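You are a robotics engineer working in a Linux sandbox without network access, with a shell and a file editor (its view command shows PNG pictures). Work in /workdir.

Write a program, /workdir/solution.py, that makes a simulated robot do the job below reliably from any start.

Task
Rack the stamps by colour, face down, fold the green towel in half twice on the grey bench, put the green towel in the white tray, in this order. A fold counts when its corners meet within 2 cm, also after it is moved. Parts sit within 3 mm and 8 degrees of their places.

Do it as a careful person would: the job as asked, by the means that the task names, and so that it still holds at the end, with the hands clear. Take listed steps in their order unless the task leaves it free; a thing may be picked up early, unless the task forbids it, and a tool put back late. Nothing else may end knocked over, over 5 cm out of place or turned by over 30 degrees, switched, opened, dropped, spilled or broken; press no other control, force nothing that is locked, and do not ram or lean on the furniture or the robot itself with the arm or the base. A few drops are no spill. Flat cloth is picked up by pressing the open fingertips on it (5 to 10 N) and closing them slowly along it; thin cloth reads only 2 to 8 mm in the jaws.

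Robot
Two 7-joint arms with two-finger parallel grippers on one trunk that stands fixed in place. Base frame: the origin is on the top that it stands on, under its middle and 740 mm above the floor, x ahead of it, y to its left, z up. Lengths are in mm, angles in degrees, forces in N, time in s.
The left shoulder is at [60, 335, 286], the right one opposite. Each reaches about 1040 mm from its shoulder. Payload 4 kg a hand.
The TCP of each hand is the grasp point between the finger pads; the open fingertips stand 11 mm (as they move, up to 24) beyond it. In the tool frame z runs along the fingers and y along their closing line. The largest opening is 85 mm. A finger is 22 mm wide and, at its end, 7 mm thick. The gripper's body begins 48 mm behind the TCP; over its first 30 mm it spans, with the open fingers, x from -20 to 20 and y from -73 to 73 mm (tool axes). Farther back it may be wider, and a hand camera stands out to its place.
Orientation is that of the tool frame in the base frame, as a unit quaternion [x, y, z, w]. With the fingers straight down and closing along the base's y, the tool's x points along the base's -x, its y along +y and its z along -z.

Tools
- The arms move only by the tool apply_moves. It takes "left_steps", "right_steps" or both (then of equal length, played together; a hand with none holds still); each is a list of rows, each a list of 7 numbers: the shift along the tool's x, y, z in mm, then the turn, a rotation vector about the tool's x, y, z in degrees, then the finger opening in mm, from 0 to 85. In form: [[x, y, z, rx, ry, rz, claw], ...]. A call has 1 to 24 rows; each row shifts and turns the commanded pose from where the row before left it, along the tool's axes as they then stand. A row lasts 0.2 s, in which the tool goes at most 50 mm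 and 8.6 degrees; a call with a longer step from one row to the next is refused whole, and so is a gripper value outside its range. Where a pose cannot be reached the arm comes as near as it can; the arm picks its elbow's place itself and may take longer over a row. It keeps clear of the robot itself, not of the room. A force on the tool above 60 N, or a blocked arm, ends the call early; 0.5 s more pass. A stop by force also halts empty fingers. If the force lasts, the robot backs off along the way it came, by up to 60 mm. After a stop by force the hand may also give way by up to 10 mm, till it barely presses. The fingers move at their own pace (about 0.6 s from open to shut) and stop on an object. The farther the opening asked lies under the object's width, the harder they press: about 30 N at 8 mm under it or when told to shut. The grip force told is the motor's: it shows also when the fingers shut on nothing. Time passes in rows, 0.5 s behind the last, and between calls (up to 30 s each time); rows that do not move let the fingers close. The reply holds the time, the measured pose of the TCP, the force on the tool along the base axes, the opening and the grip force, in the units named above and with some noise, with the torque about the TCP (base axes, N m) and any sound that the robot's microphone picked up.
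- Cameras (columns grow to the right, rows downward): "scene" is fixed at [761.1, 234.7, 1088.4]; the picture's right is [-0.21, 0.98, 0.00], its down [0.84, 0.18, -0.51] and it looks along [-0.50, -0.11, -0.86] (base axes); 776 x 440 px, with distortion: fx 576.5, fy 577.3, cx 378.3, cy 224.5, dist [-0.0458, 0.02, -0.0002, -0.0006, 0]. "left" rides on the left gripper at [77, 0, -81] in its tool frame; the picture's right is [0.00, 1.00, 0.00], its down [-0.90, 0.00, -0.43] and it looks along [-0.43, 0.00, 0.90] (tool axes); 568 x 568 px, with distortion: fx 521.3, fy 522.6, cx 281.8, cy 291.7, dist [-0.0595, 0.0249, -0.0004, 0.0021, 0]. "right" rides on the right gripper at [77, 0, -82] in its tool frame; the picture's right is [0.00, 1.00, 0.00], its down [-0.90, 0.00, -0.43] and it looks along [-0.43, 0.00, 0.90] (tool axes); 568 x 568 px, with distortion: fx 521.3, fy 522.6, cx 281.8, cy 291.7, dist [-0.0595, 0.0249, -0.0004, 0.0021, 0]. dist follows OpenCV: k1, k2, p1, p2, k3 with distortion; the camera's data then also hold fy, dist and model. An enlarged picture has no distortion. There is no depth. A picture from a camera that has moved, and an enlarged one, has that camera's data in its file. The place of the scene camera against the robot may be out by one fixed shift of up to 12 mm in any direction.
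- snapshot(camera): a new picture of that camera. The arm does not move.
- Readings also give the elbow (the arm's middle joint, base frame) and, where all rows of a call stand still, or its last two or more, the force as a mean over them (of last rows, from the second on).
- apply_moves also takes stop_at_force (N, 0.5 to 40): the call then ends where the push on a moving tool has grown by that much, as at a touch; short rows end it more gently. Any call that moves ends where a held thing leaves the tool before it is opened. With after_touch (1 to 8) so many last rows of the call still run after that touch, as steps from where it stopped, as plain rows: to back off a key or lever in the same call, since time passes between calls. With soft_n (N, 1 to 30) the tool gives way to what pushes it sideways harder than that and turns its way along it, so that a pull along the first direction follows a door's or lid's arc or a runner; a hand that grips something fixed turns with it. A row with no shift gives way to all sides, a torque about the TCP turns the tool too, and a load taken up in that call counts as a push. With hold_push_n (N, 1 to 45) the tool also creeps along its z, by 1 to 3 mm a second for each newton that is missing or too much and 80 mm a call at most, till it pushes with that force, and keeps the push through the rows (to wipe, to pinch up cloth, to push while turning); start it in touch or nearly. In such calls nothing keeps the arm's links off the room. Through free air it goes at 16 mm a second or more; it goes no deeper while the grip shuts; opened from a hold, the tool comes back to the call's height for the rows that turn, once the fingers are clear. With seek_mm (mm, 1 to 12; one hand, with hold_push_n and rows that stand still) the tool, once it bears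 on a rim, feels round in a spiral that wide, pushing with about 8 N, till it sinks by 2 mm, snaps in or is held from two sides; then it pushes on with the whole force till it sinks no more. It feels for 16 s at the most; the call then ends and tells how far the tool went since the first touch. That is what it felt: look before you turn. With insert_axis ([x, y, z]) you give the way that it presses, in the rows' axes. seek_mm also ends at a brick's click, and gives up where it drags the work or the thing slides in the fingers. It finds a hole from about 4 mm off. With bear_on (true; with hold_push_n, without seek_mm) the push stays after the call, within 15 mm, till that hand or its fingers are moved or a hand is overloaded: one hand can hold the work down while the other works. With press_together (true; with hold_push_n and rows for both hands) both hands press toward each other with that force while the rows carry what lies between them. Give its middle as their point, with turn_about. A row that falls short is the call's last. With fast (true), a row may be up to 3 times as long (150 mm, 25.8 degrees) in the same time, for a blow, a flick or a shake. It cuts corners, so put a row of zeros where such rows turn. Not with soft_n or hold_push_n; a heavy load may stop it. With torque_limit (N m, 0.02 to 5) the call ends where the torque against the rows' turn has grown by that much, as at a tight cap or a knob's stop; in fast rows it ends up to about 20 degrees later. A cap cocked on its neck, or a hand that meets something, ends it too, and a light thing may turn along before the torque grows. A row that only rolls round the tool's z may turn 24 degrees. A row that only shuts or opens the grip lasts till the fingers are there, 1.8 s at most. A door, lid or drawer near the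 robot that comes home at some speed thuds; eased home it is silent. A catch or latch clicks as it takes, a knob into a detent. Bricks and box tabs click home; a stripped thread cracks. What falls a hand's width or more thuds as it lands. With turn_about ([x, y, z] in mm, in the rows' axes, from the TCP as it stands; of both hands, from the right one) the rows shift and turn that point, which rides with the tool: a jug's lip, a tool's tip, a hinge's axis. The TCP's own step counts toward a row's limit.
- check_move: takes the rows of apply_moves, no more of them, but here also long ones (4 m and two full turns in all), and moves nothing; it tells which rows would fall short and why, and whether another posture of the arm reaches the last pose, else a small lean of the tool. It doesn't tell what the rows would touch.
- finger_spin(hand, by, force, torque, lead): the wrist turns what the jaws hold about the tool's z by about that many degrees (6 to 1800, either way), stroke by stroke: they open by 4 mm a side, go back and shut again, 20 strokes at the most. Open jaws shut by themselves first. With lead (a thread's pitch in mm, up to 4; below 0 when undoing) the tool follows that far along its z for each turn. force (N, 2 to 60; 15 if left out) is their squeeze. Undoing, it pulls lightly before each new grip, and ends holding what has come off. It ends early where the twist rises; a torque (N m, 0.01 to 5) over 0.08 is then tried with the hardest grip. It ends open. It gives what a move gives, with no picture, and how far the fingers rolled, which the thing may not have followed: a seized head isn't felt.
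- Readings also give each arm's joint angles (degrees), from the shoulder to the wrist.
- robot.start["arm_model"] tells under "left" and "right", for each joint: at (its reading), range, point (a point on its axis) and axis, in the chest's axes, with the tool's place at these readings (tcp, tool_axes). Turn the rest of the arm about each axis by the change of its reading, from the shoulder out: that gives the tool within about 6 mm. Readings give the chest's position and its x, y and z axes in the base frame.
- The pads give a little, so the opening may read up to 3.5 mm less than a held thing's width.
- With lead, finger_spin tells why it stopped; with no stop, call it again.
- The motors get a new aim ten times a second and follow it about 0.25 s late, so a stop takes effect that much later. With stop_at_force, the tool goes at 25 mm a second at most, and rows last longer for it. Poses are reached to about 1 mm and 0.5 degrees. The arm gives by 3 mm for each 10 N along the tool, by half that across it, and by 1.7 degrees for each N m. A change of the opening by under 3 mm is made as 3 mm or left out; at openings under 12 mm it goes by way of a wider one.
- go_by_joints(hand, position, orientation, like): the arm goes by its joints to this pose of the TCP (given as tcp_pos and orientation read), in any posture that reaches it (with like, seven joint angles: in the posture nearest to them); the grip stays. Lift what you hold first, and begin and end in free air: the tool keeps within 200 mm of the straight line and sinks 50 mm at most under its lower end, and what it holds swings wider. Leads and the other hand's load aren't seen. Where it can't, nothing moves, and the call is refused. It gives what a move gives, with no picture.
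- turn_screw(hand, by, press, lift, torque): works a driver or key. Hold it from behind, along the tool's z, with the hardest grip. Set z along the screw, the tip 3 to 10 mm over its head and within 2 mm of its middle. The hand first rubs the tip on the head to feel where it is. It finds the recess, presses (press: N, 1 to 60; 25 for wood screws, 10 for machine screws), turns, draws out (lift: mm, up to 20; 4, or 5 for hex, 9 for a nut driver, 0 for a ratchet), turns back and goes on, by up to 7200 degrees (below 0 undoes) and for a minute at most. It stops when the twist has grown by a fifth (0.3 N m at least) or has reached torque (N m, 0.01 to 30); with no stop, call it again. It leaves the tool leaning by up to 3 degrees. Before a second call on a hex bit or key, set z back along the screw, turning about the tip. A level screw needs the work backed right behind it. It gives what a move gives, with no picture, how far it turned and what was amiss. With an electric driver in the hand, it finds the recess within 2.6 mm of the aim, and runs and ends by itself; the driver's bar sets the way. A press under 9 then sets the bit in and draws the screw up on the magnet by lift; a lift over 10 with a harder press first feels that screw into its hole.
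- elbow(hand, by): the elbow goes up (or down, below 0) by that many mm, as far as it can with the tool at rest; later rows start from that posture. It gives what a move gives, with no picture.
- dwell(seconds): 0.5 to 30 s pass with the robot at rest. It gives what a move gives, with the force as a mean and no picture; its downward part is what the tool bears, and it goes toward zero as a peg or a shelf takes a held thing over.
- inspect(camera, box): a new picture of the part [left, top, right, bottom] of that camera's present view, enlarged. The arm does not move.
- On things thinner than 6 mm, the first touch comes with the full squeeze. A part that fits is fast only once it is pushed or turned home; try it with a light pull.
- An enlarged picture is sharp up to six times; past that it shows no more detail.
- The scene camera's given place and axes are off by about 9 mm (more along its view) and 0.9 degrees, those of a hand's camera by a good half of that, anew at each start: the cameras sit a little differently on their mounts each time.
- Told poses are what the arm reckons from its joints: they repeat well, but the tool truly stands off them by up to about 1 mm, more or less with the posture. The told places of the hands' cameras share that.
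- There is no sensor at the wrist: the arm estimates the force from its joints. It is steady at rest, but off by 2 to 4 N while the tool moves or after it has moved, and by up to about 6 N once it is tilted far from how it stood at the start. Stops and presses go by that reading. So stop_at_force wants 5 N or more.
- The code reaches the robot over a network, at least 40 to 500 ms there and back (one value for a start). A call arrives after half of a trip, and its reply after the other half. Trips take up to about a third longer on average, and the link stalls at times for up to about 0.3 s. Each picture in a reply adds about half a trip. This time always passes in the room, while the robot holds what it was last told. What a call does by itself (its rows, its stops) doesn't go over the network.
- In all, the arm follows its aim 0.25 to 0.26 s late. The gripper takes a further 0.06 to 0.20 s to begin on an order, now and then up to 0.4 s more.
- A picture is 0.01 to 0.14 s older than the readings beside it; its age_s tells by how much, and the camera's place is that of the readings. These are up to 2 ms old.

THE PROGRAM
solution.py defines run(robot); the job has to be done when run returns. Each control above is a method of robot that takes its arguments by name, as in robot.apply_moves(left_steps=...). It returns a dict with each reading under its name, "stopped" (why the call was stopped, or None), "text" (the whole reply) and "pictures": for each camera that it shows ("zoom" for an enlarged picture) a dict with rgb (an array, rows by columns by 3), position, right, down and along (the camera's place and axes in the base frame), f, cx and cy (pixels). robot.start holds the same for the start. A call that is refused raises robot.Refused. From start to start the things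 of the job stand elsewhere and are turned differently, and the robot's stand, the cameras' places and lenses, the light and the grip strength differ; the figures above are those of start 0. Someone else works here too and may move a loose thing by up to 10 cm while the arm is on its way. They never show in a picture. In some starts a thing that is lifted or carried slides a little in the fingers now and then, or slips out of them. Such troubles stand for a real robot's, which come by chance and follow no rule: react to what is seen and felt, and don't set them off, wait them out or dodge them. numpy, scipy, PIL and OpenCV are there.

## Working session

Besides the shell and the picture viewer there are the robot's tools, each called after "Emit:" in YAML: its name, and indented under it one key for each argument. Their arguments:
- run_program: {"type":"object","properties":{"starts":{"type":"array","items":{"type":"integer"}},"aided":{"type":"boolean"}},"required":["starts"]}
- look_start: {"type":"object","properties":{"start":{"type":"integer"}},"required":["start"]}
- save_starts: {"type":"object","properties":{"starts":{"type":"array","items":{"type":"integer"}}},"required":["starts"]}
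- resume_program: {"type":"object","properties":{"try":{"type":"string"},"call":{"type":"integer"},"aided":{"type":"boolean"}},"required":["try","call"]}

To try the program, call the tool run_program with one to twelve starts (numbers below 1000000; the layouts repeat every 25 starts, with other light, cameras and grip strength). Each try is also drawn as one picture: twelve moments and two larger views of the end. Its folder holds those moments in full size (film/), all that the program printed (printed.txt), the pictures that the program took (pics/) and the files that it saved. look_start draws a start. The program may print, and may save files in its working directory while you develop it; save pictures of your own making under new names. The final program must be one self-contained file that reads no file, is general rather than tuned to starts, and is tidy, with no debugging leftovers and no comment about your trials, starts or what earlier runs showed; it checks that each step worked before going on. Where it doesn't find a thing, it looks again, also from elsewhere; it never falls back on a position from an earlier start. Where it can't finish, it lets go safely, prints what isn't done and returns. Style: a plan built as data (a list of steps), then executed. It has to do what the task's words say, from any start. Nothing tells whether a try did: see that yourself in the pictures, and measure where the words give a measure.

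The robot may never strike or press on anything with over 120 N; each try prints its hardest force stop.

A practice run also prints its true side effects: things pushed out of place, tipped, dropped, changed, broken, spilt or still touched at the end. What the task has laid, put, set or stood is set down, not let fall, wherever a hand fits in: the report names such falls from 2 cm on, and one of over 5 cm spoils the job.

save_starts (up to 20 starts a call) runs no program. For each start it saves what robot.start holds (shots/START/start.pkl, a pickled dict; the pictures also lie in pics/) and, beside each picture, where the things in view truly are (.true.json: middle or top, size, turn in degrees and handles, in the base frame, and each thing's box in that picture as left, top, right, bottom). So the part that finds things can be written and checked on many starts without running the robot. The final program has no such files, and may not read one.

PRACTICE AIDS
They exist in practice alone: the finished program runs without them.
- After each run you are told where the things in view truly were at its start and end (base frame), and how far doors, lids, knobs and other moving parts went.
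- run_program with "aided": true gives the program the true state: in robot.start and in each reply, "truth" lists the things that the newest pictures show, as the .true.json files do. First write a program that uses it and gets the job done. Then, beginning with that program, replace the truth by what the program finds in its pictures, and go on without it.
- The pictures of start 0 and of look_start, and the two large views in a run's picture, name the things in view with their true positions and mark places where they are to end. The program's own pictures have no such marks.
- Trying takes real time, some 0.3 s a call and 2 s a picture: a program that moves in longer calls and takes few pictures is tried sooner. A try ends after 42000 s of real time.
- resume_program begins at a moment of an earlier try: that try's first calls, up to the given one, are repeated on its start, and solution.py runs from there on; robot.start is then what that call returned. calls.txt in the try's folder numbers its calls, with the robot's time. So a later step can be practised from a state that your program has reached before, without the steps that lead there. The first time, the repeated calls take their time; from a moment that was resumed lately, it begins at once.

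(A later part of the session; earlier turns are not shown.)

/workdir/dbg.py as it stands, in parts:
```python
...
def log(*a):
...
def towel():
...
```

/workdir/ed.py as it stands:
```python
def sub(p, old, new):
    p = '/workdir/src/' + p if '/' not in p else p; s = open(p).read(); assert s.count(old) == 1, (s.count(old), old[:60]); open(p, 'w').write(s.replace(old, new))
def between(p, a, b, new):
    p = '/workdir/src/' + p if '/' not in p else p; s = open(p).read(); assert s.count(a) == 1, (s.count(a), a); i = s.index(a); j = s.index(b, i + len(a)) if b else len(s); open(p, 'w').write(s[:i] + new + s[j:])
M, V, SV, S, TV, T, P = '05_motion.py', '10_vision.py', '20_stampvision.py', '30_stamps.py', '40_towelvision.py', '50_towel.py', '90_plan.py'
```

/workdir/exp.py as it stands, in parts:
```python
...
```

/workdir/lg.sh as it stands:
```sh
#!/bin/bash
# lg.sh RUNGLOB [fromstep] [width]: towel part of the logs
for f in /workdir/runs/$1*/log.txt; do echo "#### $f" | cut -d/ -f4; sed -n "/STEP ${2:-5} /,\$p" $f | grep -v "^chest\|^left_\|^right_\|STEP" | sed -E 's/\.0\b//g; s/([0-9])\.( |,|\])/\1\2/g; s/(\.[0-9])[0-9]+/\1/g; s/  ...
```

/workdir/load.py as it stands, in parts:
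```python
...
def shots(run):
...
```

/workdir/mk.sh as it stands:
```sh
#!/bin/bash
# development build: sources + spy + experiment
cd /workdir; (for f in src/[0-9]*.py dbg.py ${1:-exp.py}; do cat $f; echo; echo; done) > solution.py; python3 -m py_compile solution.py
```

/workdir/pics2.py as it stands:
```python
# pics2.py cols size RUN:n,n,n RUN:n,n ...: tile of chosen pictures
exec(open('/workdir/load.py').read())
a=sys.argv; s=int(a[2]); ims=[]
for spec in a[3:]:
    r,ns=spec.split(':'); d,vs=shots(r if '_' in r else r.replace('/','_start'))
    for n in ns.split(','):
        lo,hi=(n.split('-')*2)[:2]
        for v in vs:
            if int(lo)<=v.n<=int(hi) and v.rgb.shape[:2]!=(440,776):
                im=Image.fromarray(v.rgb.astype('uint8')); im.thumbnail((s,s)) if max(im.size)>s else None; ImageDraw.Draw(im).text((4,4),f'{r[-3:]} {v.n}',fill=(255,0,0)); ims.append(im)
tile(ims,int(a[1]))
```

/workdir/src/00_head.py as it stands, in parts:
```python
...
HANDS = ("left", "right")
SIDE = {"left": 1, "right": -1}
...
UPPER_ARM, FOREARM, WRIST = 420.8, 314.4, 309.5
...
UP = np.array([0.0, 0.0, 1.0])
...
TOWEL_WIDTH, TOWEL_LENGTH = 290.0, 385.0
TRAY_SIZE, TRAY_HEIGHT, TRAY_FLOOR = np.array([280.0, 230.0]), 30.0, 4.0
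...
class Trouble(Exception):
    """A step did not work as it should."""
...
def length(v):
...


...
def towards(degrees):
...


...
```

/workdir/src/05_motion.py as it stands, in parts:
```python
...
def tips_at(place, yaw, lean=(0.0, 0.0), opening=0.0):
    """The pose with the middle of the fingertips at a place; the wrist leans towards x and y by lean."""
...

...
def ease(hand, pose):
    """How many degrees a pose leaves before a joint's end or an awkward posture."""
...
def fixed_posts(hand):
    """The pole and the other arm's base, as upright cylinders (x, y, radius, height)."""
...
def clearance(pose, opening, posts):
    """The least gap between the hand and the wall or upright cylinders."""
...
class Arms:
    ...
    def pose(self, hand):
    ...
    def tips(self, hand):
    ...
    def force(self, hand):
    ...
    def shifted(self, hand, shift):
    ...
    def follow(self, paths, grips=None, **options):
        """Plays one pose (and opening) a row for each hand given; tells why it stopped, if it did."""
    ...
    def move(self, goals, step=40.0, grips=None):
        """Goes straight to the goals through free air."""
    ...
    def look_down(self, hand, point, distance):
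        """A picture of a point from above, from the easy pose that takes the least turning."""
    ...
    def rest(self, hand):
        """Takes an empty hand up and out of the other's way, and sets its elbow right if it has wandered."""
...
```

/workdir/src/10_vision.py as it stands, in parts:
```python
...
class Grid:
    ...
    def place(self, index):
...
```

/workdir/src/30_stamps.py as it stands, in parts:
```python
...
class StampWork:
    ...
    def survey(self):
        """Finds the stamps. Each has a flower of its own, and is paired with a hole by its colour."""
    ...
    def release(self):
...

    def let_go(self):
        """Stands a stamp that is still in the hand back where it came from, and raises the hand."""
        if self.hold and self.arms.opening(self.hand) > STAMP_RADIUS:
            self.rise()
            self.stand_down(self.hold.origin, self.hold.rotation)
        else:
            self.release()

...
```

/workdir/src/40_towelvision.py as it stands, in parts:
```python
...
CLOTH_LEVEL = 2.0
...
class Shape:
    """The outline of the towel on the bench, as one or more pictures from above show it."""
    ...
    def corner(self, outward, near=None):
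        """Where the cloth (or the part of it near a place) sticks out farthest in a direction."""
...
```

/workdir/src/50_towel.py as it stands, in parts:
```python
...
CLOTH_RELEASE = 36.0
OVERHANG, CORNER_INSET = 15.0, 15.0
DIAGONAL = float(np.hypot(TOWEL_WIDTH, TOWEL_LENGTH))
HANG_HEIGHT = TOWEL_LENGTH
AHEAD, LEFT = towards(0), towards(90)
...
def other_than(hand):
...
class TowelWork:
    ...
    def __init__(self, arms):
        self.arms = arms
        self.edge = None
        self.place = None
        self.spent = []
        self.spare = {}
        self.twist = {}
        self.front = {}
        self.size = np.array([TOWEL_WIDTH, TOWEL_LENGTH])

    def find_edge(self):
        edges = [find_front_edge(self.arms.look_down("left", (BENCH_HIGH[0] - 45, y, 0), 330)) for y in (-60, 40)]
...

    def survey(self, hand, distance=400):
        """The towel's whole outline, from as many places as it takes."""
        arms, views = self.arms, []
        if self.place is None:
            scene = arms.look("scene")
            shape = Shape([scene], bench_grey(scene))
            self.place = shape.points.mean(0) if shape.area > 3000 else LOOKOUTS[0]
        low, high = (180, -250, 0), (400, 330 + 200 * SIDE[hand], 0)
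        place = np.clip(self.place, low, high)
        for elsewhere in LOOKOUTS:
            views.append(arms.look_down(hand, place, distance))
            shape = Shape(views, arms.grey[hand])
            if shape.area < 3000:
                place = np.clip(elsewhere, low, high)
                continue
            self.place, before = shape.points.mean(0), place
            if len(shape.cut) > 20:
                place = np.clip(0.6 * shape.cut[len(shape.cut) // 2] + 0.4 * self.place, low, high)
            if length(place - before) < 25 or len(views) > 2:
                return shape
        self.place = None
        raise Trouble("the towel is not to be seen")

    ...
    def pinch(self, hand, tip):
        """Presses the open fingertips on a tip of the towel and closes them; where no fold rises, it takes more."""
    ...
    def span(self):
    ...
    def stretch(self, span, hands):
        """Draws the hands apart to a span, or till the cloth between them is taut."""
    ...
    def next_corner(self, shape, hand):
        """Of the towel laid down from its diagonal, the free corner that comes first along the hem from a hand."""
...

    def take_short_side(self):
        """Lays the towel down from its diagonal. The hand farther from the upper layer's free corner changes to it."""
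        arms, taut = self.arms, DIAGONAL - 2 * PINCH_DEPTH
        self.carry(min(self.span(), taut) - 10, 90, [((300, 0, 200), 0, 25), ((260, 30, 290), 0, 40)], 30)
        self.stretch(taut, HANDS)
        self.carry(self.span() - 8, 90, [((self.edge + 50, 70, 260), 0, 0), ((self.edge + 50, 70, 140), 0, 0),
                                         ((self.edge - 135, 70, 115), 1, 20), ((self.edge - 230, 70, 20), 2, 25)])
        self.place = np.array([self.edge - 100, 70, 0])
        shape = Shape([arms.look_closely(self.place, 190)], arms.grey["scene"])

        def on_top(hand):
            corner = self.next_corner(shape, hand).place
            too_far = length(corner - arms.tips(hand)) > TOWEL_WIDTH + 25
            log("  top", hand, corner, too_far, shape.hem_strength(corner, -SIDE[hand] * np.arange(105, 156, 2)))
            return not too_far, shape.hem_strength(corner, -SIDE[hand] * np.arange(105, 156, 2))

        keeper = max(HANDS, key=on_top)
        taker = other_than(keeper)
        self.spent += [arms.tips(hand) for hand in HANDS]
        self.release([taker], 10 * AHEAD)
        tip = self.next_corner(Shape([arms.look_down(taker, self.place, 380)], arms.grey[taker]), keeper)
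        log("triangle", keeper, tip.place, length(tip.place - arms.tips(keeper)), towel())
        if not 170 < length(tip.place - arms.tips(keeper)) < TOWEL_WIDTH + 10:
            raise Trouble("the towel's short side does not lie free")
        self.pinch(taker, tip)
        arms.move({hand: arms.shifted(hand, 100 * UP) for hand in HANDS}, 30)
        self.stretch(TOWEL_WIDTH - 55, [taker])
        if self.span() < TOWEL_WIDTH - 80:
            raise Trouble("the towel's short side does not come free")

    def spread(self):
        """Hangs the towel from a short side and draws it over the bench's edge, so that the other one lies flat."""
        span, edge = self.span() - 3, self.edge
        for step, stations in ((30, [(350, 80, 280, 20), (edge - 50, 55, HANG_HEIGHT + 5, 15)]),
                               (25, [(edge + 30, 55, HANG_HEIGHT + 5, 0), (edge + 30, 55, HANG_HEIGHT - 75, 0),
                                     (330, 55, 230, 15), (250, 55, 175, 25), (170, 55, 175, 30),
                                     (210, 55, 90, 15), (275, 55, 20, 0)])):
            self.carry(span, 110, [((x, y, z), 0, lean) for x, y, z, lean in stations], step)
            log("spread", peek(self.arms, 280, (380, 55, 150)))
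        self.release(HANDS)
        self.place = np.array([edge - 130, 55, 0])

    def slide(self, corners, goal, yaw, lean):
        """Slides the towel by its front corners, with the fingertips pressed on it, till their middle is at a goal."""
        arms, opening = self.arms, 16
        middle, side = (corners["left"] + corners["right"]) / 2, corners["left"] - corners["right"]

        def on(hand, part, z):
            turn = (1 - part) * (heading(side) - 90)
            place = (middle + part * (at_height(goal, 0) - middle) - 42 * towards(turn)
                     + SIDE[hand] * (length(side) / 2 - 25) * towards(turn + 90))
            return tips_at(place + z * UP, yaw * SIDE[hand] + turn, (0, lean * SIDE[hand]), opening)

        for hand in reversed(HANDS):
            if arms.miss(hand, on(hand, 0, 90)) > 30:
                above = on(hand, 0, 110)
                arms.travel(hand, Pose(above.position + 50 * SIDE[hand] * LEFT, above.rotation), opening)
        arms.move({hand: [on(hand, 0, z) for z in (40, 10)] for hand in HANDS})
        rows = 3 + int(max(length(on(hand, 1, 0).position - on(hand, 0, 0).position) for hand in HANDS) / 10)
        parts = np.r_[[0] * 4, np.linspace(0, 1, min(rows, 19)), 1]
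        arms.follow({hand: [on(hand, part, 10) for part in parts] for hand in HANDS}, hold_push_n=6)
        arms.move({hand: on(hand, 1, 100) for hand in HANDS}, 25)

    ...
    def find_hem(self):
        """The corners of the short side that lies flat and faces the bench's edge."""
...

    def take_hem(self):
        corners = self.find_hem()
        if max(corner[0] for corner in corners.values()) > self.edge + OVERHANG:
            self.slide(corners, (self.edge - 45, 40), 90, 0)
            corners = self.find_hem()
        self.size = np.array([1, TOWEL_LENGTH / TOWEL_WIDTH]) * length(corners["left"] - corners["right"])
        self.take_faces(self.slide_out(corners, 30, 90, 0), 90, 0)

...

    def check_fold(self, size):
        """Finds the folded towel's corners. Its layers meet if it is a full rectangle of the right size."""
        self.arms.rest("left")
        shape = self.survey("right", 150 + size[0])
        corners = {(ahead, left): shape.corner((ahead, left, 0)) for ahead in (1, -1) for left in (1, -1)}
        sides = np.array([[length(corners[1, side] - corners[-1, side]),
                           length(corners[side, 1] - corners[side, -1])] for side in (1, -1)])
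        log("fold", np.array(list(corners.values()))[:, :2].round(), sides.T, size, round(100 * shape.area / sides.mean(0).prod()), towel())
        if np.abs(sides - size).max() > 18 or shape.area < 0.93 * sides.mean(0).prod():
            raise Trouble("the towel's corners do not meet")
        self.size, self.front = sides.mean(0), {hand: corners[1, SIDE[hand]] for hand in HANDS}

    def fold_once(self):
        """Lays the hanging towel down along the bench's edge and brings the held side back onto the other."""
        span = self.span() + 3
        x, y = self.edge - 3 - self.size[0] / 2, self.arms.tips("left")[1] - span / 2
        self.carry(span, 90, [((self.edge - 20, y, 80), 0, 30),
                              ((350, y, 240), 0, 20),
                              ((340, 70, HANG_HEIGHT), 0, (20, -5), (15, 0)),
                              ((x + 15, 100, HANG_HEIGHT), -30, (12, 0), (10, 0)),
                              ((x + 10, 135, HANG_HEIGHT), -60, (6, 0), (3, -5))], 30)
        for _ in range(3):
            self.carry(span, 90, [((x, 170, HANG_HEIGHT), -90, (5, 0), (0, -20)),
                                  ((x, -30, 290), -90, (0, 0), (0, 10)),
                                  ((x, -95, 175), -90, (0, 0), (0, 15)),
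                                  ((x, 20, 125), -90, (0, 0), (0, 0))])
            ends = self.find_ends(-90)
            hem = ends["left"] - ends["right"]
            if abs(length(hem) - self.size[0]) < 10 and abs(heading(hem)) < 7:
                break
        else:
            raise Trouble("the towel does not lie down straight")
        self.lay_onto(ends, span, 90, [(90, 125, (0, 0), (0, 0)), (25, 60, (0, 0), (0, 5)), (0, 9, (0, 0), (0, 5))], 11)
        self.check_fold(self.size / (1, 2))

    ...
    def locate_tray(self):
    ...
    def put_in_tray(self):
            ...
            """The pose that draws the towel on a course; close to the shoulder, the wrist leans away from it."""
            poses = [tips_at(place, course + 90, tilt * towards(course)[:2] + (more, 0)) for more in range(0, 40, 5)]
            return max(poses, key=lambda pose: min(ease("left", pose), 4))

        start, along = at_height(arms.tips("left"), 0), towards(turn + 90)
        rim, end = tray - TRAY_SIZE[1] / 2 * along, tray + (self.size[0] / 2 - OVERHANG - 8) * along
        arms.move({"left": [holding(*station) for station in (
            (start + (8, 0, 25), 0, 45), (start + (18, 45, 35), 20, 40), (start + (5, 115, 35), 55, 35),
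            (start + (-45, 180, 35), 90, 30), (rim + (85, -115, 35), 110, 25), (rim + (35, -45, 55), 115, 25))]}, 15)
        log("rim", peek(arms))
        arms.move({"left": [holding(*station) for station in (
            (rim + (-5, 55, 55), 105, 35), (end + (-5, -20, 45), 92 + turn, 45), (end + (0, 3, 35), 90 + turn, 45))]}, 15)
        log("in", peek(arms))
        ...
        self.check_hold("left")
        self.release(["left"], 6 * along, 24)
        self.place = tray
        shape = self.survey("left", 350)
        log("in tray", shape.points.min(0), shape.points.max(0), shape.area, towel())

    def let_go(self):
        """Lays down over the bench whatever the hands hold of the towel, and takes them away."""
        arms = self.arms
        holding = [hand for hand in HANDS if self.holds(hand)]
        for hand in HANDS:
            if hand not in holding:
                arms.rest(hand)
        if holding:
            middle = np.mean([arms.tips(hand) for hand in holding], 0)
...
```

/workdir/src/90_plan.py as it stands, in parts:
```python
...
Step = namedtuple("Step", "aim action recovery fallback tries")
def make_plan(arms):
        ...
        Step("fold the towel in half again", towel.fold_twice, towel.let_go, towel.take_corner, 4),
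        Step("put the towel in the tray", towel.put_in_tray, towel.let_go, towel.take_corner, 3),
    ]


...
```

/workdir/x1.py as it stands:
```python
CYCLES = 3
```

```bash
cd /workdir && cat > lc.sh <<'EOF'
#!/bin/bash
# lc.sh RUNPREFIX [pattern]: compact towel log
./lg.sh $1 5 ${3:-170} | grep "start\|${2:-kite\|stretched\|triangle\|hem}\|TROUBLE\|CRASH\|NOT DONE" | sed -E 's/np.int64//; s/[()]//g; s/ 0\]/]/g'
EOF
chmod +x lc.sh; for s in 100 107 108 110 111; do ./lc.sh 039_start$s "pinch\|kite\|stretched\|triangle\|hem" | grep -v "pinch left"; done
```

```text
039_start100
664 pinch right [114 55] 78.2 101.9 258.6 0 T[[239,262,1],[172,189,1],[37,133,14],[115,54,1]]
675 kite [227 115] 397.2 99.8 9.1 T[[339,59,1],[256,100,1],[333,-88,1],[300,-307,1]]
685 stretched 365 428.9 [0.3 -4.1 -0.4] [-2.1 1.4 -1.6]
696 triangle left [398 173] 217.2 T[[399,173,1],[227,320,3],[401,-11,1],[248,-142,5]]
699 pinch right [399 174] -166.6 92.5 12.7 0 T[[399,173,1],[227,320,3],[401,-11,1],[248,-142,5]]
705 stretched 198 202.0 [2.7 -0.8 -0.1] [-2.9 0.3 -2.4]
705 TROUBLE take the towel by a short side the towel's short side does not come free
726 pinch right [407 29] 167.0 92.3 347.4 0 T[[410,179,11],[212,318,1],[406,29,1],[247,-113,1]]
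737 kite [268 68] 345.2 85.5 28.1 T[[266,4,1],[271,33,1],[305,-301,27],[260,-172,1]]
747 stretched 316 347.9 [0.1 -3.9 -0.5] [-1.9 3.3 -1.8]
759 triangle left [424 195] 216.8 T[[425,196,1],[212,235,19],[224,-120,1],[250,-3,1]]
761 TROUBLE take the towel by a short side the right hand did not get to [400 186 151]
782 pinch right [429 194] -157.2 95.8 23.5 0 T[[428,194,1],[232,241,1],[221,-116,1],[249,-1,1]]
793 kite [294 116] 392.1 93.3 37.8 T[[304,-302,23],[330,-54,11],[293,117,13],[274,16,1]]
802 stretched 360 426.1 [0.6 -8.1 0.2] [-2.5 5.9 -1.8]
813 triangle right [433 -2] 249.9 T[[226,-168,17],[431,1,14],[170,259,8],[292,190,1]]
822 stretched 231 232.5 [-3.1 -3.8 -0.9] [0.4 2.9 -0.7]
835 hem [0.2, [405, -49,], [383, 240,], 4, [96.6, 89.6]] T[[287,-79,17],[259,182,2],[384,240,3],[406,-51,2]]
039_start107
273 pinch right [327 209] -165.8 106.0 13.6 0 T[[330,208,1],[239,188,1],[93,228,1],[229,60,1]]
284 kite [319 98] 375.3 92.6 24.0 T[[305,-313,18],[298,-137,1],[322,99,1],[244,-99,1]]
295 stretched 350 428.6 [-1.9 -5.6 -0.1] [-1.5 5.8 3.6]
306 triangle right [334 -51] 142.3 T[[225,-180,15],[334,-53,1],[237,259,7],[316,121,3]]
306 TROUBLE take the towel by a short side the towel's short side does not lie free
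327 pinch right [316 121] -171.4 93.2 10.7 0 T[[226,-150,1],[337,-52,1],[236,258,3],[316,121,3]]
337 pinch right [319 126] -174.3 84.9 10.7 0 T[[224,-147,1],[343,-60,1],[236,267,1],[319,126,3]]
348 kite [324 31] 308.2 64.0 49.7 T[[326,33,1],[245,-138,1],[211,-213,14],[311,-285,57]]
359 stretched 276 322.6 [-1.4 -2 1.5] [-0.2 4.5 2.8]
370 triangle right [439 -146] 222.5 T[[193,253,3],[286,77,1],[434,-125,37],[238,-100,48]]
371 TROUBLE take the towel by a short side the left hand did not get to [413 -142 151]
391 pinch right [162 142] 17.0 86.5 196.8 0 T[[189,250,3],[286,76,1],[435,-125,37],[207,-115,32]]
402 kite [395 83] 370.0 112.1 25.8 T[[321,-265,1],[258,-166,22],[349,61,1],[277,-72,1]]
413 stretched 344 397.8 [-2 -4.2 0.2] [-1.2 4.8 2.4]
424 triangle left [360 197] 163.9 T[[266,-135,22],[250,-65,3],[218,239,7],[360,195,9]]
424 TROUBLE take the towel by a short side the towel's short side does not lie free
039_start108
269 pinch right [241 212] -155.2 93.8 19.8 0 T[[229,218,1],[136,203,1],[-22,244,1],[31,55,1]]
280 kite [290 141] 418.3 98.8 24.4 T[[303,-301,24],[313,-107,3],[290,144,1],[250,-45,1]]
290 stretched 386 429.3 [-0.3 2.8 0.5] [-0.4 2.5 -0.5]
301 triangle right [431 3] 250.2 T[[227,-165,18],[431,3,3],[204,295,20],[335,131,1]]
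320 stretched 225 230.8 [-3.9 0 0.5] [1.9 2.7 -1.8]
336 hem [1.8, [254, -114,], [377, 138,], 27, [107.5, 85.0]] T[[260,-82,4],[286,199,1],[377,135,11],[254,-114,2]]
336 TROUBLE take the towel's flat side the towel does not lie flat
345 pinch right [381 136] -157.0 94.6 25.6 0 T[[260,-82,4],[286,199,1],[377,135,11],[254,-114,2]]
356 kite [245 42] 325.6 116.3 62.1 T[[297,12,1],[387,18,3],[309,-291,53],[326,-105,1]]
365 kite [348 92] 370.5 103.6 12.6 T[[306,68,2],[264,-45,1],[310,-290,52],[288,-73,3]]
375 stretched 333 428.1 [-0.8 -0.4 0.8] [-0.1 4 -1.4]
386 triangle left [440 151] 261.1 T[[180,250,10],[439,149,9],[239,-104,2],[361,76,1]]
389 pinch right [442 148] 172.6 86.5 354.6 0 T[[180,250,10],[439,149,9],[239,-104,2],[361,76,1]]
394 stretched 240 239.9 [-1 2.7 0.2] [0.4 0.3 -1 ]
409 hem [0.3, [433, -29,], [379, 259,], 3, [92.6, 96.8]] T[[217,176,6],[289,-97,1],[433,-30,1],[381,258,1]]
039_start110
323 pinch right [201 55] 144.4 106.8 324.3 0 T[[242,264,1],[156,212,1],[1,138,1],[200,54,1]]
334 kite [203 127] 416.5 96.5 12.4 T[[428,43,1],[220,107,1],[375,-159,1],[289,-294,10]]
344 stretched 391 428.7 [-0.1 0.1 -1.3] [0.5 2 0.3]
355 triangle left [389 164] 212.1 T[[390,164,1],[215,272,7],[424,-12,1],[230,-153,12]]
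358 pinch right [390 164] -168.7 89.8 12.7 0 T[[390,164,1],[215,272,7],[424,-12,1],[230,-153,12]]
364 stretched 194 198.9 [0.7 -0.4 -1.8] [-1.6 1.1 -0.7]
364 TROUBLE take the towel by a short side the towel's short side does not come free
385 pinch right [422 40] 171.5 93.9 352.2 0 T[[410,188,4],[224,287,1],[423,41,1],[221,-106,1]]
396 kite [275 187] 464.1 70.2 37.7 T[[277,187,10],[269,-10,2],[304,-302,30],[261,-83,4]]
405 stretched 420 429.1 [-0.6 0.2 -0.9] [2.6 -0.5 0.1]
416 triangle left [419 151] 245.3 T[[218,302,37],[419,153,1],[225,-173,11],[447,1,1]]
419 pinch right [419 152] -160.9 118.0 17.9 0 T[[218,302,37],[419,153,1],[225,-173,11],[447,1,1]]
425 stretched 228 234.2 [0.4 1.1 -2.3] [-0.2 0.3 -0.4]
442 hem [0.3, [379, -135,], [418, 156,], 2, [88.9, 93.3]] T[[294,187,6],[276,-53,2],[379,-135,4],[419,158,1]]
039_start111
269 pinch right [228 202] -160.1 95.6 21.2 0 T[[227,203,1],[135,174,1],[-5,187,1],[126,10,1]]
280 kite [188 133] 425.8 93.3 13.7 T[[304,-290,39],[275,-22,10],[185,134,1],[360,-48,1]]
289 stretched 393 429.8 [-1.5 0.8 -2.1] [-1.1 -1.4 -0.4]
300 triangle right [436 0] 252.6 T[[232,-154,32],[437,0,2],[196,309,15],[402,118,1]]
319 stretched 231 234.1 [-1.7 0.7 -0.3] [0.9 -1.2 0.2]
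332 hem [2, [336, -79,], [163, 188,], 30, [94.9, 95.1]] T[[279,-64,16],[242,179,9],[374,157,1],[341,-27,3]]
332 TROUBLE take the towel's flat side the towel does not lie flat
341 pinch right [376 156] -143.2 92.5 12.4 0 T[[279,-64,16],[242,179,9],[374,157,1],[341,-27,3]]
352 kite [229 139] 421.2 98.4 11.5 T[[278,124,1],[408,21,7],[304,-291,28],[257,-60,1]]
362 stretched 392 430.9 [-0.1 -1.3 -3 ] [-0.9 2 -0.4]
373 triangle left [369 178] 188.0 T[[216,273,1],[360,169,9],[211,-153,13],[436,28,1]]
376 pinch right [373 177] -175.4 110.8 4.2 0 T[[216,274,1],[360,169,9],[211,-153,13],[436,28,1]]
383 TROUBLE take the towel by a short side the right hand did not get to [346 177 191]
403 pinch right [435 28] 172.5 102.2 353.9 0 T[[223,250,8],[359,172,9],[211,-152,12],[435,29,1]]
413 pinch right [443 32] 176.9 83.0 353.9 0 T[[233,246,13],[374,157,10],[228,-159,5],[442,32,1]]
424 kite [326 54] 332.7 103.3 54.3 T[[386,23,1],[327,-60,16],[387,-87,1],[302,-298,27]]
434 stretched 304 351.6 [-1.3 -3.3 -3.1] [-0.3 1.5 -0.2]
445 triangle right [444 -5] 242.0 T[[251,210,1],[175,97,7],[444,-6,1],[224,-125,21]]
454 stretched 221 234.9 [-0.2 -1.1 -0.9] [-1.5 -1.3 -1.6]
467 hem [2, [305, -66,], [285, 188,], 30, [105.5, 73.7]] T[[341,62,1],[358,137,8],[286,184,5],[312,-52,1]]
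467 TROUBLE take the towel's flat side the towel does not lie flat
```

```bash
cd /workdir && for s in 100 105 106 108 110 114 121; do ./lg.sh 039_start$s 10 260 | grep "start\|fold \|tray\|stop" | sed -E 's/[()]//g; s/ 0\]/]/g; s/fold \[\[[^T]*\]\] \[\[/fold [[/'; done; python3 pics2.py 4 380 039/110:$(grep "gripped T\|\] rim\|\] in " runs/039_start110/log.txt | sed -E 's/^\[([0-9]+).*/\1/' | paste -sd,)
```

```text
039_start100
863 fold [[292.9 300.0] [194.1 194.5]] [291.2 193.3 ] 102 T[[156,141,7],[447,133,7],[448,136,9],[152,134,5]]
890 fold [[155.6 148.8] [200.9 197.1]] [148.2 194.3] 100 T[[165,146,5],[167,141,11],[159,143,13],[162,139,5]]
906 tray [260.3, 530.5, 0 ], -0.4 [251, 511,], 0
925 in tray [154 442] [357 596] 29826 T[[155,451,8],[162,452,16],[158,443,15],[161,444,8]]
039_start105
364 fold [[295.6 298.1] [195.6 193.1]] [293.3 194.7] 101 T[[151,128,1],[442,131,1],[447,132,2],[153,128,13]]
391 fold [[155.4 149.6] [207 197.7]] [148.4 194.3] 100 T[[166,127,1],[166,127,10],[157,125,12],[166,128,4]]
414 tray [281.8, 495.0, 0 ], -0.6 [249.3, 509.1, 0 ], -0.5
433 in tray [153 440] [355 596] 30485 T[[155,450,5],[155,452,12],[158,441,14],[154,447,10]]
039_start106
338 fold [[297.3 301.7] [196.8 192.4]] [296.3 196.7 ] 102 T[[145,136,1],[439,142,3],[441,139,6],[145,131,3]]
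372 fold [[152.5 153.1] [206.7 194.7 ]] [149.7 194.6] 103 T[[171,141,1],[168,139,10],[160,135,6],[172,137,3]]
388 tray [243, 534,], 0 [251, 511,], 0
407 in tray [150 444] [358 599] 31114 T[[154,452,5],[159,448,14],[160,442,7],[157,450,6]]
039_start108
437 fold [[298.8 297.2 ] [192.9 192.4]] [294 195.1] 103 T[[449,123,1],[156,127,3],[151,126,4],[449,126,3]]
467 fold [[150.6 152.1] [202.6 200.0]] [149.0 192.7 ] 101 T[[175,129,11],[172,134,4],[169,133,5],[167,131,6]]
483 tray [254, 524,], 0 [249, 510,], 0
502 in tray [150 435] [364 604] 30934 T[[165,446,14],[161,442,7],[163,438,9],[165,437,10]]
039_start110
470 fold [[294.1 303.7] [193.5 196.9]] [294.6 195.6] 102 T[[453,138,1],[160,150,10],[164,152,9],[459,130,2]]
497 fold [[148.2 149.2] [212.5 196.4]] [149.4 195.2] 103 T[[173,156,14],[176,153,8],[180,155,8],[159,148,2]]
513 tray [216.9, 508.8, 0 ], 0.8 [248, 509,], 0
532 in tray [145 436] [352 596] 31189 T[[152,451,15],[152,451,10],[152,451,12],[160,438,11]]
039_start114
367 fold [[294.7 296.7] [196.1 194.6]] [295.7 196.3] 102 T[[151,142,1],[440,141,1],[444,142,3],[148,139,1]]
394 fold [[148.6 149.5] [202.9 202.0]] [147.8 195.4 ] 103 T[[168,144,1],[171,146,13],[162,143,3],[166,142,2]]
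411 tray [223, 523,], 0 [247.9, 509.0, 0 ], -0.5
430 in tray [149 431] [362 593] 31301 T[[158,438,5],[161,439,16],[162,431,7],[161,434,6]]
039_start121
396 fold [[294.9 297.7] [196.2 192.5]] [295.8 196.3] 102 T[[139,139,6],[430,138,1],[432,141,3],[137,137,6]]
423 fold [[152.5 149.3 ] [205.4 198.5]] [148.1 194.3] 101 T[[150,139,4],[146,134,9],[143,136,8],[149,138,6]]
439 tray [238, 504,], 0 [248, 511,], 0
458 in tray [147 436] [360 600] 30403 T[[159,444,9],[167,440,13],[164,437,12],[160,442,11]]
```

View /workdir/view/a.png

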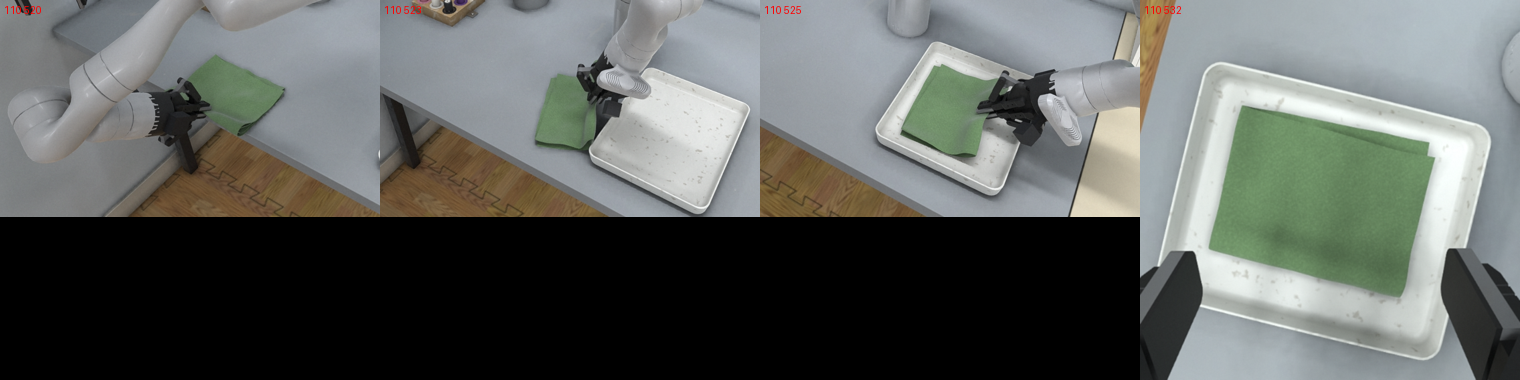

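```bash
cd /workdir && cat load.py && python3 - <<'EOF'
import pickle,numpy as np
for st in (110,108,114):
    d=pickle.load(open(f'/workdir/runs/039_start{st}/shots.pkl','rb'))
    last=None
    for s in d['shots']:
        t=next((t for t in (s['truth'] or []) if 'tray' in t['name']),None)
        if t:
            v=(tuple(np.round(t.get('centre') or t.get('middle'))),round(t.get('turn',0)))
            if v!=last: print(st,s['n'],s['tag'],v); last=v
print([t for t in d['shots'][-1]['truth'] if 'towel' in t['name']])
EOF
```

```text
import glob,pickle,sys,time,json
for f in sorted(glob.glob('/workdir/src/[0-9]*.py')): exec(compile(open(f).read(),f,'exec'))
np.set_printoptions(precision=2,suppress=True,linewidth=200)
exec(open('/workdir/dbg.py').read())
from PIL import Image, ImageDraw
def shots(run):
    d=pickle.load(open(f'/workdir/runs/{run}/shots.pkl','rb')); out=[]
    for s in d['shots']:
        c=s['cam']; L=s['last']; f=(Pose(np.array(L[c+'_tcp_pos'],float),Rotation.from_quat(L[c+'_orientation'])),L[c+'_grip_width']) if c in HANDS else None
        v=View(s['pic'],d['mount'][c],f); v.cam=c; v.n=s['n']; v.tag=s['tag']; v.last=L; v.truth={t['name']:t for t in s['truth'] or []}; out.append(v)
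    return d,out
def draw_shape(sh,views,low,high,marks=(),marks2=(),cell=1.0):
    g=Grid(low,high,3,cell); im=np.zeros(g.shape+(3,))
    for v in views[::-1]: m=v.sees(g.points); im[m]=v.sample(g.points)[m]
    im=Image.fromarray(im.clip(0,255).astype('uint8')); d=ImageDraw.Draw(im)
    for P,c in ((sh.outline,(255,255,0)),(sh.cut,(255,0,255))):
        for p in g.index(P): d.point((p[1],p[0]),fill=c)
    for M,c in ((marks,(255,0,0)),(marks2,(0,0,255))):
        for p in M: i=g.index(p); d.ellipse([i[1]-3,i[0]-3,i[1]+3,i[0]+3],outline=c,width=2)
    return im
def tile(ims,cols,out='/workdir/view/a.png'):
    w=max(i.width for i in ims); h=max(i.height for i in ims); M=Image.new('RGB',(cols*w,h*((len(ims)+cols-1)//cols)))
    for k,i in enumerate(ims): M.paste(i,((k%cols)*w,(k//cols)*h))
    M.save(out)AttributeError: 'NoneType' object has no attribute 'rint'

The above exception was the direct cause of the following exception:

Traceback (most recent call last):
  File "<stdin>", line 8, in <module>
TypeError: loop of ufunc does not support argument 0 of type NoneType which has no callable rint method
```

```bash
cd /workdir && python3 - <<'EOF'
import pickle,numpy as np
for st in (110,108,114):
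    d=pickle.load(open(f'/workdir/runs/039_start{st}/shots.pkl','rb'))
    last=None
    for s in d['shots']:
        t=next((t for t in (s['truth'] or []) if 'tray' in t['name']),None)
        if t:
            v=str({k:(np.round(x).tolist() if k!='name' else '') for k,x in t.items() if k in('top','centre','middle','turn')})
            if v!=last: print(st,s['n'],s['tag'],v); last=v
print([t for t in d['shots'][-1]['truth']])
EOF
```

```text
110 5 0 {'top': [250.0, 510.0, 4.0]}
110 525 12 {'top': [246.0, 529.0, 4.0]}
108 5 0 {'top': [250.0, 510.0, 4.0]}
114 5 0 {'top': [250.0, 510.0, 4.0]}
[{'name': 'red clay stamp', 'centre': [97.0, -214.0, 33.0], 'size': [22.0, 22.0, 50.0], 'yaw': 47.0, 'tilt': 0, 'foot_top_z': [8.0, 58.0]}, {'name': 'orange clay stamp', 'centre': [96.0, -171.0, 33.0], 'size': [22.0, 22.0, 50.0], 'yaw': -168.0, 'tilt': 0, 'foot_top_z': [8.0, 58.0]}, {'name': 'yellow clay stamp', 'centre': [96.0, -125.0, 33.0], 'size': [22.0, 22.0, 50.0], 'yaw': 58.0, 'tilt': 0, 'foot_top_z': [8.0, 58.0]}, {'name': 'green clay stamp', 'centre': [140.0, -215.0, 33.0], 'size': [22.0, 22.0, 50.0], 'yaw': 179.0, 'tilt': 0, 'foot_top_z': [8.0, 58.0]}, {'name': 'blue clay stamp', 'centre': [140.0, -170.0, 33.0], 'size': [22.0, 22.0, 50.0], 'yaw': 80.0, 'tilt': 0, 'foot_top_z': [8.0, 58.0]}, {'name': 'purple clay stamp', 'centre': [140.0, -126.0, 33.0], 'size': [22.0, 22.0, 50.0], 'yaw': 127.0, 'tilt': 0, 'foot_top_z': [8.0, 58.0]}, {'name': 'pink clay stamp', 'centre': [184.0, -214.0, 33.0], 'size': [22.0, 22.0, 50.0], 'yaw': -175.0, 'tilt': 0, 'foot_top_z': [8.0, 58.0]}, {'name': 'white clay stamp', 'centre': [184.0, -171.0, 33.0], 'size': [22.0, 22.0, 50.0], 'yaw': -7.0, 'tilt': 0, 'foot_top_z': [8.0, 58.0]}, {'name': 'black clay stamp', 'centre': [184.0, -126.0, 33.0],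 'size': [22.0, 22.0, 50.0], 'yaw': 54.0, 'tilt': 0, 'foot_top_z': [8.0, 58.0]}, {'name': 'green towel', 'centre': [251.0, 510.0, 8.0], 'corners': [[153.0, 583.0, 13.0], [162.0, 431.0, 7.0], [357.0, 449.0, 15.0], [345.0, 593.0, 5.0]], 'top_z': 20.0, 'own_corners': [[158.0, 438.0, 5.0], [161.0, 439.0, 16.0], [162.0, 431.0, 7.0], [161.0, 434.0, 6.0]], 'lies_open': 0.26}, {'name': 'grey bench', 'top': [100.0, 150.0, 0.0], 'size': [1190.0, 690.0], 'yaw': 90.0}, {'name': 'towel tray', 'top': [250.0, 510.0, 4.0], 'size': [216.0, 266.0], 'yaw': 90.0}, {'name': 'white tray', 'centre': [250.0, 510.0, 15.0], 'size': [230.0, 280.0, 30.0], 'yaw': 90.0, 'tilt': 0, 'foot_top_z': [0.0, 30.0]}]
```

```bash
cd /workdir && python3 - <<'EOF'
exec(open('ed.py').read())
# slide: start just over the cloth, allow for the force reading's offset
between(T, "        arms.move({hand: [on(hand, 0, z) for z in (40, 10)]", "        arms.move({hand: on(hand, 1, 100)", '''        level = 1 + CLOTH_LEVEL * self.layers
        arms.move({hand: [on(hand, 0, z) for z in (40, level + 8, level)] for hand in HANDS})
        offset = float(np.clip(max(arms.force(hand)[2] for hand in HANDS), 0, 3))
        rows = 3 + int(max(length(on(hand, 1, 0).position - on(hand, 0, 0).position) for hand in HANDS) / 10)
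        parts = np.r_[[0] * 4, np.linspace(0, 1, min(rows, 19)), 1]
        log("  press", [(arms.tips(hand)[2].round(1), arms.force(hand)[2]) for hand in HANDS])
        arms.follow({hand: [on(hand, part, level) for part in parts] for hand in HANDS}, hold_push_n=7 + offset)
        log("  pressed", [(arms.tips(hand)[2].round(1), arms.force(hand)[2]) for hand in HANDS])
''')
sub(T, "        self.size = np.array([TOWEL_WIDTH, TOWEL_LENGTH])\n", "        self.size = np.array([TOWEL_WIDTH, TOWEL_LENGTH])\n        self.layers = 1\n")
sub(T, '''    def take_hem(self):
        corners = self.find_hem()
''', '''    def take_hem(self):
        corners, self.layers = self.find_hem(), 1
''')
between(T, "    def check_fold(self, size):", "    def fold_once", '''    def folded_corners(self, shape, size):
        """The folded towel's corners and mean sides. Its layers meet if it is a full rectangle of the right size."""
        corners = {(ahead, left): shape.corner((ahead, left, 0)) for ahead in (1, -1) for left in (1, -1)}
        sides = np.array([[length(corners[1, side] - corners[-1, side]),
                           length(corners[side, 1] - corners[side, -1])] for side in (1, -1)])
        log("fold", sides.T, size, round(100 * shape.area / sides.mean(0).prod()), towel())
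        if np.abs(sides - size).max() > FOLD_TOLERANCE or shape.area < 0.93 * sides.mean(0).prod():
            raise Trouble("the towel's corners do not meet")
        return corners, sides.mean(0)

    def check_fold(self, size):
        self.arms.rest("left")
        corners, sides = self.folded_corners(self.survey("right", 150 + size[0]), size)
        self.size, self.front = sides if self.layers == 1 else size, {hand: corners[1, SIDE[hand]] for hand in HANDS}
        self.layers *= 2

''')
sub(T, "OVERHANG, CORNER_INSET = 15.0, 15.0\n", "OVERHANG, CORNER_INSET, FOLD_TOLERANCE = 15.0, 15.0, 16.0\n")
# short side
between(T, "        keeper = max(HANDS, key=on_top)", "    def spread(self):", '''        keeper = max(HANDS, key=on_top) if self.span() > TOWEL_LENGTH - 15 else "right"
        taker = other_than(keeper)
        self.spent += [arms.tips(hand) for hand in HANDS]
        self.release([taker], 10 * AHEAD)
        tip = self.next_corner(Shape([arms.look_down(taker, self.place, 380)], arms.grey[taker]), keeper)
        log("triangle", keeper, tip.place, length(tip.place - arms.tips(keeper)), towel())
        if not 160 < length(tip.place - arms.tips(keeper)) < TOWEL_WIDTH + 10:
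            raise Trouble("the towel's short side does not lie free")
        self.lean_away(keeper, tip.place)
        self.pinch(taker, tip)
        arms.move({hand: arms.shifted(hand, 100 * UP) for hand in HANDS}, 30)
        self.stretch(TOWEL_WIDTH - 55, [taker])
        if self.span() < TOWEL_WIDTH - 110:
            raise Trouble("the towel's short side does not come free")

''')
sub(T, "    def take_short_side(self):", '''    def lean_away(self, hand, place):
        """Leans a hand about its fingertips, so that its wrist leaves room for the other hand over a place."""
        def merit(pose):
            room = min(ease(hand, pose), clearance(pose, 0, fixed_posts(hand) + self.arms.posts), 3)
            return 20 * room + min(length((pose.position - pose.rotation.apply(WRIST * UP) - place)[:2]), 230)

        yaw = 90 * SIDE[hand] + self.twist[hand]
        poses = [tips_at(self.arms.tips(hand), yaw, (ahead, aside * SIDE[hand]))
                 for ahead in (25, 15, 5) for aside in (0, 10, 20)]
        log("  lean", [round(merit(pose)) for pose in poses])
        self.arms.move({hand: max(poses, key=merit)})

    def take_short_side(self):''')
between(T, '''        self.place = tray
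''', "    def let_go(self):", '''        self.place = tray

    def check_tray(self):
        """Makes sure that the towel lies inside the tray, still folded, and takes the hand away."""
        tray, turn = self.locate_tray()
        shape = self.survey("left", 350, TRAY_FLOOR + 2 * CLOTH_LEVEL)
        if (np.abs((shape.points - tray) @ np.c_[towards(turn), towards(turn + 90)]) > TRAY_SIZE / 2).any():
            raise Trouble("the towel does not lie inside the tray")
        self.folded_corners(shape, self.size[::-1])
        self.arms.rest("left")

''')
sub(T, "    def survey(self, hand, distance=400):", "    def survey(self, hand, distance=400, level=CLOTH_LEVEL):")
sub(T, "            shape = Shape(views, arms.grey[hand])\n", "            shape = Shape(views, arms.grey[hand], level)\n")
sub(T, "(rim + (85, -115, 35), 110, 25), (rim + (35, -45, 55), 115, 25))]}, 15)", "(rim + (85, -115, 45), 110, 25), (rim + (35, -45, 75), 115, 25))]}, 15)")
sub(T, "(rim + (-5, 55, 55), 105, 35)", "(rim + (-5, 55, 70), 105, 35)")
sub(P, '''towel.put_in_tray, towel.let_go, towel.take_corner, 3),
''', '''towel.put_in_tray, towel.let_go, towel.take_corner, 3),
        Step("check the towel in the tray", towel.check_tray, towel.let_go, towel.check_tray, 2),
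''')
EOF
python3 - <<'EOF'
exec(open('/workdir/load.py').read())
for st in (100,105,106,108,110,114,121):
    d,V=shots(f'039_start{st}'); v=V[-1]
    sh=Shape([v],d['grey']['left'],8)
    c={(a,l):sh.corner((a,l,0)) for a in (1,-1) for l in (1,-1)}
    sides=np.array([[length(c[1,s]-c[-1,s]),length(c[s,1]-c[s,-1])] for s in (1,-1)])
    o=np.array(v.truth['green towel']['own_corners'])
    print(st,sides.T.round().tolist(),'spread3d',length(o[:,None]-o).max().round(1),'2d',length((o[:,None]-o)[...,:2]).max().round(1))
EOF
```

```text
100 [[186.0, 197.0], [142.0, 151.0]] spread3d 11.4 2d 9.8
105 [[192.0, 197.0], [143.0, 152.0]] spread3d 13.1 2d 11.4
106 [[198.0, 197.0], [142.0, 152.0]] spread3d 11.8 2d 11.7
108 [[196.0, 200.0], [147.0, 151.0]] spread3d 9.8 2d 9.0
110 [[198.0, 190.0], [146.0, 156.0]] spread3d 15.8 2d 15.3
114 [[195.0, 199.0], [146.0, 153.0]] spread3d 12.1 2d 8.1
121 [[194.0, 199.0], [142.0, 149.0]] spread3d 9.8 2d 8.9
```

```bash
cd /workdir && cat > final.py <<'EOF'
# builds the final solution.py: sources without the development lines
import glob,ast,re
out=[]
for f in sorted(glob.glob('/workdir/src/[0-9]*.py')):
    out.append('\n'.join(l for l in open(f).read().rstrip('\n').split('\n') if not l.strip().startswith('log(') and not l.rstrip().endswith('#dev')))
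s='\n\n\n'.join(out)+'\n'; tree=ast.parse(s); open('/workdir/solution.py','w').write(s)
L=s.split('\n'); print(len(L),'lines')
for i,l in enumerate(L):
    if len(l)>120: print('long',i+1,len(l),l.strip()[:70])
words=re.findall(r'\w+',s)
import builtins,collections
c=collections.Counter(words); stored=set(dir(builtins)); loaded=set()
for n in ast.walk(tree):
    if isinstance(n,(ast.FunctionDef,ast.ClassDef)): stored.add(n.name)
    if isinstance(n,ast.arg): stored.add(n.arg)
    if isinstance(n,ast.alias): stored.add(n.asname or n.name)
    if isinstance(n,ast.Name): (loaded if isinstance(n.ctx,ast.Load) else stored).add(n.id)
print('undefined',loaded-stored); print('unused',[w for w in stored-set(dir(builtins)) if c[w]==1])
EOF
python3 final.py; echo "CYCLES = 7" > x1.py; ./mk.sh "x1.py exp.py"
```

```text
1487 lines
long 474 126 roundness = np.max([cv2.filter2D(even, -1, weight * np.cos(2 * angle))
long 523 122 return max(centres, key=lambda centre: np.prod(rosette(view, centre, p
long 735 122 lambda slip: np.r_[seen - self.expect(view, slipped(self.hold, *slip))
long 838 125 return Grid(self.holes.min(0) - 35, self.holes.max(0) + 35, self.holes
long 1071 121 poses = [pinching(tip.place + PINCH_DEPTH * tip.inward, height, attitu
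long 1271 130 return tips_at(place + across * opening / 2, yaw * SIDE[hand], (tilt -
long 1366 136 for back, z, tilt, lean in ((20, 45, 35, 8), (70, 100, 15, 8), (128, 1
long 1404 122 (rim + (-5, 55, 70), 105, 35), (end + (-5, -20, 45), 92 + turn, 45), (
undefined {'trouble', 'further'}
unused ['on_level']
```

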